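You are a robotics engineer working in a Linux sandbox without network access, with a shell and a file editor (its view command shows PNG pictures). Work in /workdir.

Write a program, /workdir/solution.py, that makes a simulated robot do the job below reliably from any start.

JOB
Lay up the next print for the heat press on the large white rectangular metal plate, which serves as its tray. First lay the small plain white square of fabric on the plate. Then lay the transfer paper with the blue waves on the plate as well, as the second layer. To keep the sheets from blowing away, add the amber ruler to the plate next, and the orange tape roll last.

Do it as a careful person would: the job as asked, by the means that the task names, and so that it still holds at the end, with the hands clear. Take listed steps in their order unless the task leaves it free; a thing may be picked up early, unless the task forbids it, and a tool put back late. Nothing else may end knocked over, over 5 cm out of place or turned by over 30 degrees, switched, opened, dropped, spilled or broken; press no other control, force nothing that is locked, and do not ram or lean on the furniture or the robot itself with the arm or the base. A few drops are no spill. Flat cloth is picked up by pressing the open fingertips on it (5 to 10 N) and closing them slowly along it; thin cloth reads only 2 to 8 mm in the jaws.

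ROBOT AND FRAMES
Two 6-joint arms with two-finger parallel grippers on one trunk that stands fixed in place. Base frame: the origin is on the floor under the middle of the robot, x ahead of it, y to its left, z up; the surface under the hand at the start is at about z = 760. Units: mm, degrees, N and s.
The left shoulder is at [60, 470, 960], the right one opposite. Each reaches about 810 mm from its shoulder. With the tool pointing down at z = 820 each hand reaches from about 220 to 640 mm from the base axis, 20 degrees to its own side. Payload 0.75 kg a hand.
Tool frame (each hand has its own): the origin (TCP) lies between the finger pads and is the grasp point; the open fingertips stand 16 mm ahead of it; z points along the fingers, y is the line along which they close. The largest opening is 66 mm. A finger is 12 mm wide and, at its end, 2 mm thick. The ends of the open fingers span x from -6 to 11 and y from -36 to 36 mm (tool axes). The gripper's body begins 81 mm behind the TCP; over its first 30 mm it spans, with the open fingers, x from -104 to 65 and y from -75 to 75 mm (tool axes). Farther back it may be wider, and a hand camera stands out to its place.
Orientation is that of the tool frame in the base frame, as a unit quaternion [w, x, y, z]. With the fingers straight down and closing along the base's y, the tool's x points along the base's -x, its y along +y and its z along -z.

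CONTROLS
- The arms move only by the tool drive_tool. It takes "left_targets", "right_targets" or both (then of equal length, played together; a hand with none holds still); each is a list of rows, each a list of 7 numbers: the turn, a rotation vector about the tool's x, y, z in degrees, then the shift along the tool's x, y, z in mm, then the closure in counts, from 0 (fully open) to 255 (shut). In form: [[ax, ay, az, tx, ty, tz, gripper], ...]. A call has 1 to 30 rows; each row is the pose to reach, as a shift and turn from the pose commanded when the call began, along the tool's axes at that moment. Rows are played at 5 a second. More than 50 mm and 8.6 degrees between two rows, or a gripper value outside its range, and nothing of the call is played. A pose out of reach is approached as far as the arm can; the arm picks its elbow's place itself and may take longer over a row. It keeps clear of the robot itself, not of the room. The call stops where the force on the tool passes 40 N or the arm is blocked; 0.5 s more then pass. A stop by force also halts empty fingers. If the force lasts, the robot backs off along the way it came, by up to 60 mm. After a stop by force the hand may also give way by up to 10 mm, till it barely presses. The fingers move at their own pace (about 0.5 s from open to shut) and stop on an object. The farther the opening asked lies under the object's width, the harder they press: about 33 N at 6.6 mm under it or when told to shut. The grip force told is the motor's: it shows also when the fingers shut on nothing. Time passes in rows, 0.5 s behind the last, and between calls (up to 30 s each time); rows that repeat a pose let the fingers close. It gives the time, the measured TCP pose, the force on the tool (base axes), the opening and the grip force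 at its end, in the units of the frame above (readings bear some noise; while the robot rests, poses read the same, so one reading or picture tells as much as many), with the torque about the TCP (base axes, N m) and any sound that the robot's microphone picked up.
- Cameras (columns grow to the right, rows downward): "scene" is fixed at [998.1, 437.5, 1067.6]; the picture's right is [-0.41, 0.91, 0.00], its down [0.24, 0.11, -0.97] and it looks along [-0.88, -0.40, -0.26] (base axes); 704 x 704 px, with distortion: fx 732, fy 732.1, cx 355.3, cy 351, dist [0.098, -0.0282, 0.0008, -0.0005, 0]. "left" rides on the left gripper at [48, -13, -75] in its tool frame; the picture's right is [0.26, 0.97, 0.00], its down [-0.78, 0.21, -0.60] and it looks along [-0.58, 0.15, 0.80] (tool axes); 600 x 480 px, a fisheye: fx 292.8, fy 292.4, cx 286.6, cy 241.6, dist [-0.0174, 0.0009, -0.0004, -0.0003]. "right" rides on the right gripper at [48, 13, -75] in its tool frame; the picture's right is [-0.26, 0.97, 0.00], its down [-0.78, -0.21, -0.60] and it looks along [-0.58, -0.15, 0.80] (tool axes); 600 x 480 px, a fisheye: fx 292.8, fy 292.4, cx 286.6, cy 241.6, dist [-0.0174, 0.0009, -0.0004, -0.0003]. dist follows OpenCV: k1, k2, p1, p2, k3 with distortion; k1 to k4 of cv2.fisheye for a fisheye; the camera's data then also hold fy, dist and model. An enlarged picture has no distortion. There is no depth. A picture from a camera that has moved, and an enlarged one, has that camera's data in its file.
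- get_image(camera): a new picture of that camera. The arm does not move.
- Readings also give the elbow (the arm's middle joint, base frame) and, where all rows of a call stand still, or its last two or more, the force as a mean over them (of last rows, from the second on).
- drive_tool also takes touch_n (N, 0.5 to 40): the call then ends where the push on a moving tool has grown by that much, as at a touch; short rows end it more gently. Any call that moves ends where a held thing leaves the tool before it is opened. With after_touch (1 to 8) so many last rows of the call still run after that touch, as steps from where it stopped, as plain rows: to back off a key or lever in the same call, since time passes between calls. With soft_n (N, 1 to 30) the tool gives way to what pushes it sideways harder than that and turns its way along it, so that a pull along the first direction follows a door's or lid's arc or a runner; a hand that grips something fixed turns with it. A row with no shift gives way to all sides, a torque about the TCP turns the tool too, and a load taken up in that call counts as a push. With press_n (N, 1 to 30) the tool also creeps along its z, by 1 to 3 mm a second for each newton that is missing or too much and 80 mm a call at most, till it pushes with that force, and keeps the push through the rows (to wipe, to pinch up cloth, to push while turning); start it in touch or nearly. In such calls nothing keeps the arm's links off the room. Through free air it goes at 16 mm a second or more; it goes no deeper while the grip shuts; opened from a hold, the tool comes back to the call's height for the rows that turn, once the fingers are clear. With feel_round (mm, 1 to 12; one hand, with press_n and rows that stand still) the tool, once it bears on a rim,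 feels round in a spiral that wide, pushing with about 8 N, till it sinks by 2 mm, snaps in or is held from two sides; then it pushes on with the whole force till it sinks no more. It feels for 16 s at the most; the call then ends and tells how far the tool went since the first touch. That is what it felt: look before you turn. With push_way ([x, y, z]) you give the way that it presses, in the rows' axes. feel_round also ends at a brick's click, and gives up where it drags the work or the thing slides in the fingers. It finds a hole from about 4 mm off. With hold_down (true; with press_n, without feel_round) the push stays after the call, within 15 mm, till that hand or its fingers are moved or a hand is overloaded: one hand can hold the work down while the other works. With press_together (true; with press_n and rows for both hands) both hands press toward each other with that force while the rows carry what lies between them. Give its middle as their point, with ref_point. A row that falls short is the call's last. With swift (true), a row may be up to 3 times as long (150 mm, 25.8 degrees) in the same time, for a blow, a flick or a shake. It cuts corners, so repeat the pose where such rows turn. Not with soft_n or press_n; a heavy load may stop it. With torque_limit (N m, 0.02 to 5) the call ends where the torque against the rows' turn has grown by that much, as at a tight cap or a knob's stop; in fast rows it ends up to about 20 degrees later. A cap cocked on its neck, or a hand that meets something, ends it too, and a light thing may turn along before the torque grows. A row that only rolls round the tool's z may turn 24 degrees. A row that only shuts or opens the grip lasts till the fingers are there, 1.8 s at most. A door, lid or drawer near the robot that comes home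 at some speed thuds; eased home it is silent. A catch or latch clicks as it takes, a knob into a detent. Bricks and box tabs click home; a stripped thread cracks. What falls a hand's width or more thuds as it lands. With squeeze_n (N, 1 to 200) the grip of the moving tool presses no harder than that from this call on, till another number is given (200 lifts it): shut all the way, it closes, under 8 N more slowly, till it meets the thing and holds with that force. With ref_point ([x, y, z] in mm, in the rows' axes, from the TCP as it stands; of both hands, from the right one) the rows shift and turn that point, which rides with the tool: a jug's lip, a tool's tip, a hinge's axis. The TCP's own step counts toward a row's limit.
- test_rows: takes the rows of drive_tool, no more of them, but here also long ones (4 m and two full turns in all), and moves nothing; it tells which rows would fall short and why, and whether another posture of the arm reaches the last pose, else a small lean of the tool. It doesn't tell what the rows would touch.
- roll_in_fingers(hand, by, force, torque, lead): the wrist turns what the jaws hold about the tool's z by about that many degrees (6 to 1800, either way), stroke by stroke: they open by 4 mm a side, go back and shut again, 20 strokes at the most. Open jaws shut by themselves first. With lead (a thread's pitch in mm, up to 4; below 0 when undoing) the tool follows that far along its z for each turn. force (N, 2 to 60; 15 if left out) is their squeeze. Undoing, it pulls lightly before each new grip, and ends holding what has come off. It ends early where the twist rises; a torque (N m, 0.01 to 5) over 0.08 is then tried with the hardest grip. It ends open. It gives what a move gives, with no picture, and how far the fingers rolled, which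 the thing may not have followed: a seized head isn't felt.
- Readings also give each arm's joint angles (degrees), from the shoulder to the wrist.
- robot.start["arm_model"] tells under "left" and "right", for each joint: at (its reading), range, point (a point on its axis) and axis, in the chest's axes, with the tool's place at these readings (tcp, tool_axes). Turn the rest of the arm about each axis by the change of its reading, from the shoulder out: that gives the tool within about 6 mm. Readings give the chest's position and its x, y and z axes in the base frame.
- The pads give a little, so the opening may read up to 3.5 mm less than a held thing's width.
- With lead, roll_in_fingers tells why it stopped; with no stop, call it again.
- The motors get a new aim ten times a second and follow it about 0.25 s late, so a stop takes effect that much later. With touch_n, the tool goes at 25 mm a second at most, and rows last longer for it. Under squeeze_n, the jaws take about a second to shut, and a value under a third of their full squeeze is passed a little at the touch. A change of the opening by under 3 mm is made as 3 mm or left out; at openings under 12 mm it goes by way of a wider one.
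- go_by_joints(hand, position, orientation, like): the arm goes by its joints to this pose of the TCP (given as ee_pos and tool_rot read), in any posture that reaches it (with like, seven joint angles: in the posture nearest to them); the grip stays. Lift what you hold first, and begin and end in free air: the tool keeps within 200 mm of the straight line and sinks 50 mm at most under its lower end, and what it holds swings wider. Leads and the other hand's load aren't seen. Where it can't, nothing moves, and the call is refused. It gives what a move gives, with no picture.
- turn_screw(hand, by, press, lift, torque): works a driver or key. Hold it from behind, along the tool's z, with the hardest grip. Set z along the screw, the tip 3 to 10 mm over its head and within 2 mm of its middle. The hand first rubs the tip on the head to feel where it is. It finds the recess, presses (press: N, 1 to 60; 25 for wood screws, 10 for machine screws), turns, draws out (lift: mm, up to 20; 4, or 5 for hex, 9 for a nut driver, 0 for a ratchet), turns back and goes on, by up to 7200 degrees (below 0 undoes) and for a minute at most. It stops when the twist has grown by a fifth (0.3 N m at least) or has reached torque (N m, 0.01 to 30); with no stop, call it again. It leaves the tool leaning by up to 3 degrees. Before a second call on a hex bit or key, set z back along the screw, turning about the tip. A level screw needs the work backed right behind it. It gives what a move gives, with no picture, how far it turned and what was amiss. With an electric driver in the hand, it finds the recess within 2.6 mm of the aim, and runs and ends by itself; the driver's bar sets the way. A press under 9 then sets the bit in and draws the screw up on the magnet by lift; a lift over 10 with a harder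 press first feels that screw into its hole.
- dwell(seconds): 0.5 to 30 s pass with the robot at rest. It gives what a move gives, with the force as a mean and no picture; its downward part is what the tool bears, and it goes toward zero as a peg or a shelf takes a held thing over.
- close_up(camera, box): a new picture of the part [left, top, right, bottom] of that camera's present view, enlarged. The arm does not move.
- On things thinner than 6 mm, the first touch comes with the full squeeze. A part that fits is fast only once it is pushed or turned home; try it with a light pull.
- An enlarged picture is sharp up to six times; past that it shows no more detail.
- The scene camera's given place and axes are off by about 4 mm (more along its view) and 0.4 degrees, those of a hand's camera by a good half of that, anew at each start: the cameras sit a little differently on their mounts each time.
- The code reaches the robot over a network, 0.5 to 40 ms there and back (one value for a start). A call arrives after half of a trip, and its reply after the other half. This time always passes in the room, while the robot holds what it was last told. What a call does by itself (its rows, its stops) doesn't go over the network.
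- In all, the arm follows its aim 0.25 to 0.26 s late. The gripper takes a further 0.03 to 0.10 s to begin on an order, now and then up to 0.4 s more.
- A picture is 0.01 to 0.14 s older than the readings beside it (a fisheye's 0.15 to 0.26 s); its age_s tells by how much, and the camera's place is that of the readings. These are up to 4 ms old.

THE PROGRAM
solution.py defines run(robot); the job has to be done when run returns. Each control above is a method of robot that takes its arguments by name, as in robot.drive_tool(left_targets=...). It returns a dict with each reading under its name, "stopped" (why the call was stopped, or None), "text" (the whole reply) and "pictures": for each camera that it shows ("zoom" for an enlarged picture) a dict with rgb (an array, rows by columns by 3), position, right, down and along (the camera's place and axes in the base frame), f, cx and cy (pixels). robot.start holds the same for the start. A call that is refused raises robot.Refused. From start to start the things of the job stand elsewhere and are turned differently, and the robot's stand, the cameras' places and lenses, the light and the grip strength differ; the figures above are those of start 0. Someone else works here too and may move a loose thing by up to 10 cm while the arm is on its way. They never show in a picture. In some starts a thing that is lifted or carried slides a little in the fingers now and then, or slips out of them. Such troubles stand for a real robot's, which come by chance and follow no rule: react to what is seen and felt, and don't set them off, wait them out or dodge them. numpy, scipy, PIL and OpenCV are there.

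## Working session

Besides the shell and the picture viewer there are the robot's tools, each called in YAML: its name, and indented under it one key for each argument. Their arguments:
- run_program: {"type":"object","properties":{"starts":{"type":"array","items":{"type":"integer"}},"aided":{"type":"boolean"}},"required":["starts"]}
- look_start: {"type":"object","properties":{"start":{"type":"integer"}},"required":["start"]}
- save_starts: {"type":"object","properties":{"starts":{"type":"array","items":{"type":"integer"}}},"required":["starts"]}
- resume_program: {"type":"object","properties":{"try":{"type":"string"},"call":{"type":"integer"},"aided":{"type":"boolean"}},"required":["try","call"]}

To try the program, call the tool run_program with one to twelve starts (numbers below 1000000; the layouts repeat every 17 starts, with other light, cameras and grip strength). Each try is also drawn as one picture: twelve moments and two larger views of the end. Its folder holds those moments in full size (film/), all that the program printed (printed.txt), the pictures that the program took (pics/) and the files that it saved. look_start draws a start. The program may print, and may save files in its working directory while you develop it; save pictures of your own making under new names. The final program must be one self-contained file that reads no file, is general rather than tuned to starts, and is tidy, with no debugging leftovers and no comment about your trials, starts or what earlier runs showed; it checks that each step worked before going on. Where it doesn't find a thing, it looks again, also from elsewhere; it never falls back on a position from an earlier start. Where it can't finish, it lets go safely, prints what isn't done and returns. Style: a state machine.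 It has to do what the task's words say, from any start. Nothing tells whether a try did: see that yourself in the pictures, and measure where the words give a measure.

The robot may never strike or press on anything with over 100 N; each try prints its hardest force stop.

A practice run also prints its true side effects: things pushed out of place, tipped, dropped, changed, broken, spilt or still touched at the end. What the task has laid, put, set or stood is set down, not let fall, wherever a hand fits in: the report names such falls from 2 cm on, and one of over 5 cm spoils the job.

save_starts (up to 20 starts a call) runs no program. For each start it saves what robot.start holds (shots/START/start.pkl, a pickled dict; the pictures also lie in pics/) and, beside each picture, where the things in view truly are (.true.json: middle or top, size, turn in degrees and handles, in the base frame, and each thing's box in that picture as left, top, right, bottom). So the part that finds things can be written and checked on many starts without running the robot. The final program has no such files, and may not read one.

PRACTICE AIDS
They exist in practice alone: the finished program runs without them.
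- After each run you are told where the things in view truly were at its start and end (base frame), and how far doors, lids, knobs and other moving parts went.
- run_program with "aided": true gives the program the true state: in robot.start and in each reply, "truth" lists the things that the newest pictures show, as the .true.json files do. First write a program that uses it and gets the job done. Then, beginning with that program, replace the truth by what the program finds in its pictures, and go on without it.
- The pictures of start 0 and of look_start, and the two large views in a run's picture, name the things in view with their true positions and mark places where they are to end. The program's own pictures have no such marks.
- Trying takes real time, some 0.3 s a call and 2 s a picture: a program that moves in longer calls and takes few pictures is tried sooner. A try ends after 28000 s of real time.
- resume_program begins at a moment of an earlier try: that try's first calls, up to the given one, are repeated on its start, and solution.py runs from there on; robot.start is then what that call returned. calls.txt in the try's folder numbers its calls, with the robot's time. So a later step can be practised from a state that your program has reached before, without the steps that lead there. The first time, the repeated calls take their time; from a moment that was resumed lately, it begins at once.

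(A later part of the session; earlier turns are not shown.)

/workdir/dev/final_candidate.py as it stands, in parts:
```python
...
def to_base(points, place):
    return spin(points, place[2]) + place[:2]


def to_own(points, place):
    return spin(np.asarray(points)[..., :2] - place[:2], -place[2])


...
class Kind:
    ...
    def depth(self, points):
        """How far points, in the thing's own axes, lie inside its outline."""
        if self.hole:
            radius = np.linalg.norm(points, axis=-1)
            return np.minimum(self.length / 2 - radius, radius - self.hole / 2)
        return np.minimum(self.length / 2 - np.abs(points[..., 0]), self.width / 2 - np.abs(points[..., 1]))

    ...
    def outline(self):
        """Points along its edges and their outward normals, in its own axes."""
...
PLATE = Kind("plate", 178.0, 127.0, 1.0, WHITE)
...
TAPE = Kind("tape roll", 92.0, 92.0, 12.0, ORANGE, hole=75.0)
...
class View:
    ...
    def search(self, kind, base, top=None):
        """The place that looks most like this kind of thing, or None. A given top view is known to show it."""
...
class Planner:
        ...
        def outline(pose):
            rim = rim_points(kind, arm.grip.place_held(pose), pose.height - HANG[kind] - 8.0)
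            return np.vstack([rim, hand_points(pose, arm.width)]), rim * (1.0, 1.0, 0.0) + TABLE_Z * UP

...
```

View /workdir/dev/m.png

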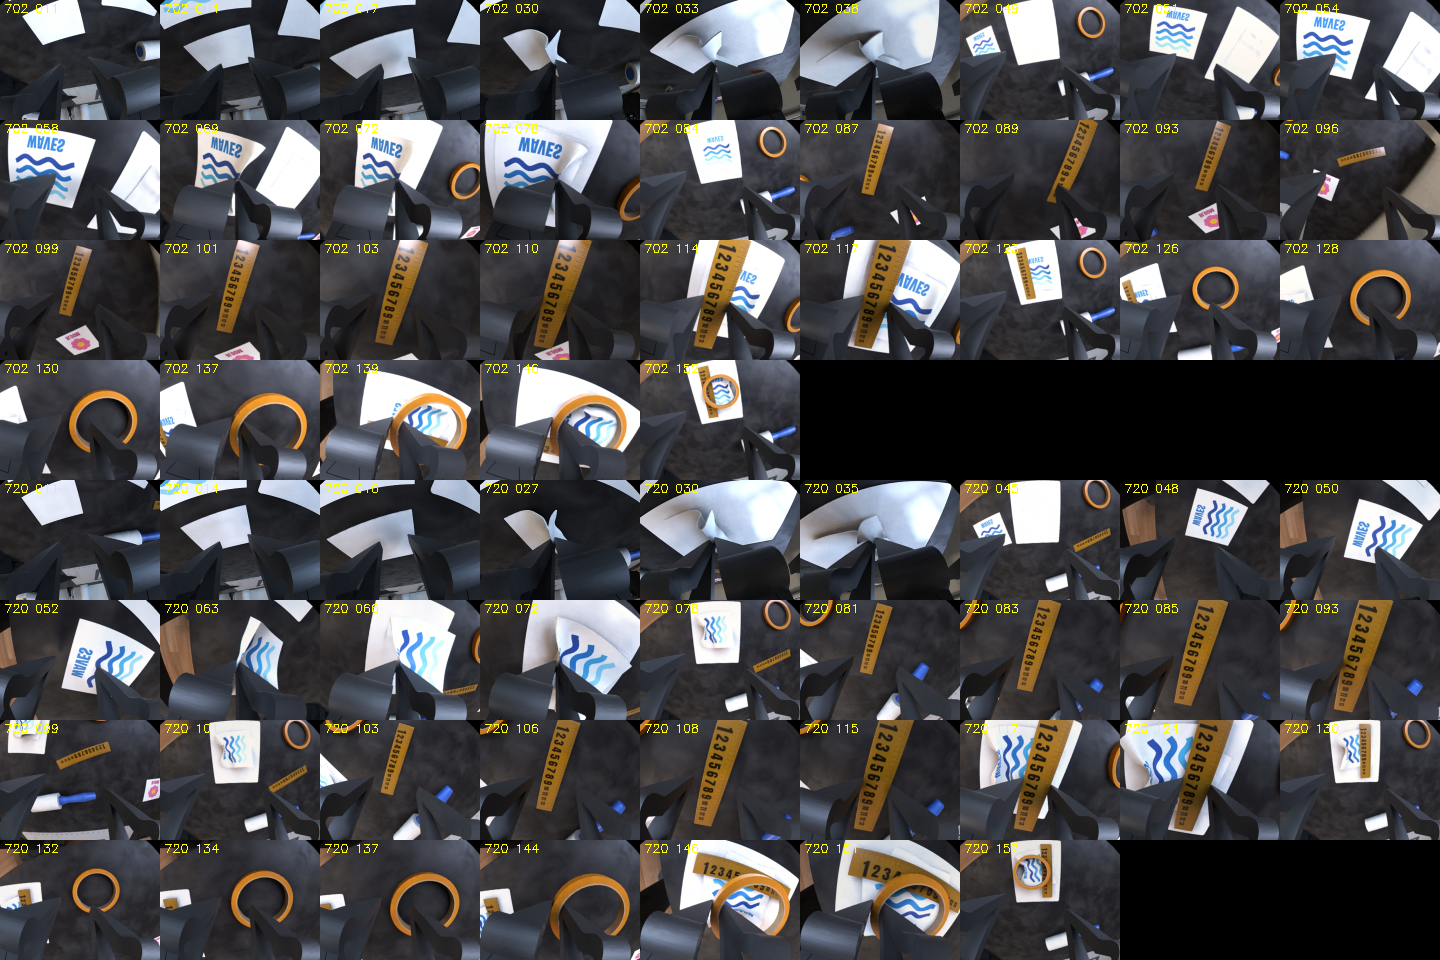

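```bash
cd /workdir && python - <<'E'
import numpy as np, solution as S
D={700:((346,215,-11),[(298,185),(387,176),(394,256),(305,264)],[(305,263),(298,170),(396,160),(403,260)],(364,211,78),(333,216)),
701:((339,19,121),[(284,28),(344,-38),(403,17),(341,82)],[(354,89),(271,33),(333,-44),(401,1)],(323,42,-149),(345,9)),
702:((389,114,82),[(330,97),(418,79),(435,156),(346,174)],[(352,171),(331,75),(429,56),(444,154)],(384,93,-9),(391,125)),
703:((367,104,72),[(317,89),(401,58),(428,134),(343,163)],[(313,75),(386,48),(433,133),(339,169)],(377,138,-17),(363,101)),
704:((385,150,74),[(359,206),(331,120),(407,95),(435,181)],[(330,116),(419,92),(448,187),(351,211)],(390,170,-16),(380,136)),
705:((431,50,-90),[(388,94),(402,6),(480,18),(466,107)],[(384,6),(472,28),(473,106),(373,103)],(433,79,-5),(433,34)),
706:((439,51,81),[(392,79),(417,-7),(494,16),(467,102)],[(389,12),(482,8),(489,107),(389,110)],(438,74,-9),(437,41)),
707:((447,50,-90),[(395,73),(436,-7),(506,30),(465,109)],[(406,0),(499,8),(492,106),(392,95)],(444,69,0),(446,39)),
708:((426,43,89),[(381,82),(393,-7),(473,5),(459,94)],[(480,87),(390,93),(384,-6),(484,-5)],(425,24,179),(422,53)),
709:((467,55,-77),[(417,85),(453,3),(526,35),(489,117)],[(418,95),(438,-1),(535,23),(503,114)],(467,31,15),(464,67)),
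710:((383,147,76),[(340,181),(355,93),(434,107),(418,195)],[(327,111),(417,90),(443,185),(345,207)],(386,166,168),(380,137)),
711:((474,0,-90),[(423,37),(436,-51),(515,-40),(501,49)],[(514,65),(414,55),(428,-43),(519,-33)],(470,24,0),(473,-9))}
for s,(p,f,w,r,t) in D.items():
    pl=np.array([p[0],p[1],p[2]+90.]); m=lambda q:S.PLATE.depth(S.to_own(np.array(q,float),pl)).min()
    print(s,'fabric %.0f paper %.0f ruler %.0f tape %.0f'%(m(f),m(w),m(S.to_base(np.array([(75,14),(75,-14),(-75,14),(-75,-14)]),np.array(r,float))),m(S.to_base(S.TAPE.outline()[0],np.r_[t,0.]))))
E
rm -rf __pycache__
python - <<'E'
import glob,re,collections
n=collections.Counter(); 
for f in sorted(glob.glob('/workdir/runs/0[2-4]*_start*/out.txt')):
    k=None; ev=[]
    for l in open(f):
        m=re.search(r'PLAN -> APPROACH (\w+) (ruler|tape roll|fabric|wave).*grip \[(.*?)\].*lean (\d+)',l)
        if m: k=(m[2],m[4])
        if k and k[0] in('ruler','tape roll'):
            if re.search(r'(GRASP|CARRY|LAY) -> RECOVER',l): ev.append((k[0][:3],k[1],l.split()[1])); n[k[0],'lost']+=1
            if 'APPROACH -> GRASP' in l: n[k[0],'grasps']+=1
    if ev: print(f.split('/')[-2],ev)
print(n)
E
```

```text
700 fabric 14 paper 4 ruler 13 tape 5
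701 fabric 11 paper 11 ruler 12 tape 6
702 fabric 10 paper 12 ruler 12 tape 6
703 fabric 15 paper 10 ruler 13 tape 13
704 fabric 17 paper 11 ruler 13 tape 3
705 fabric 6 paper 8 ruler 11 tape 2
706 fabric 3 paper 0 ruler 9 tape 7
707 fabric 4 paper 8 ruler 11 tape 7
708 fabric 12 paper 14 ruler 13 tape 8
709 fabric 8 paper 14 ruler 8 tape 5
710 fabric 4 paper 12 ruler 12 tape 7
711 fabric 12 paper -2 ruler 10 tape 9
022_start258 [('rul', '0', 'CARRY')]
030_start426 [('rul', '0', 'CARRY'), ('tap', '0', 'CARRY')]
034_start409 [('rul', '0', 'LAY')]
Counter({('ruler', 'grasps'): 70, ('tape roll', 'grasps'): 69, ('ruler', 'lost'): 3, ('tape roll', 'lost'): 1})
```

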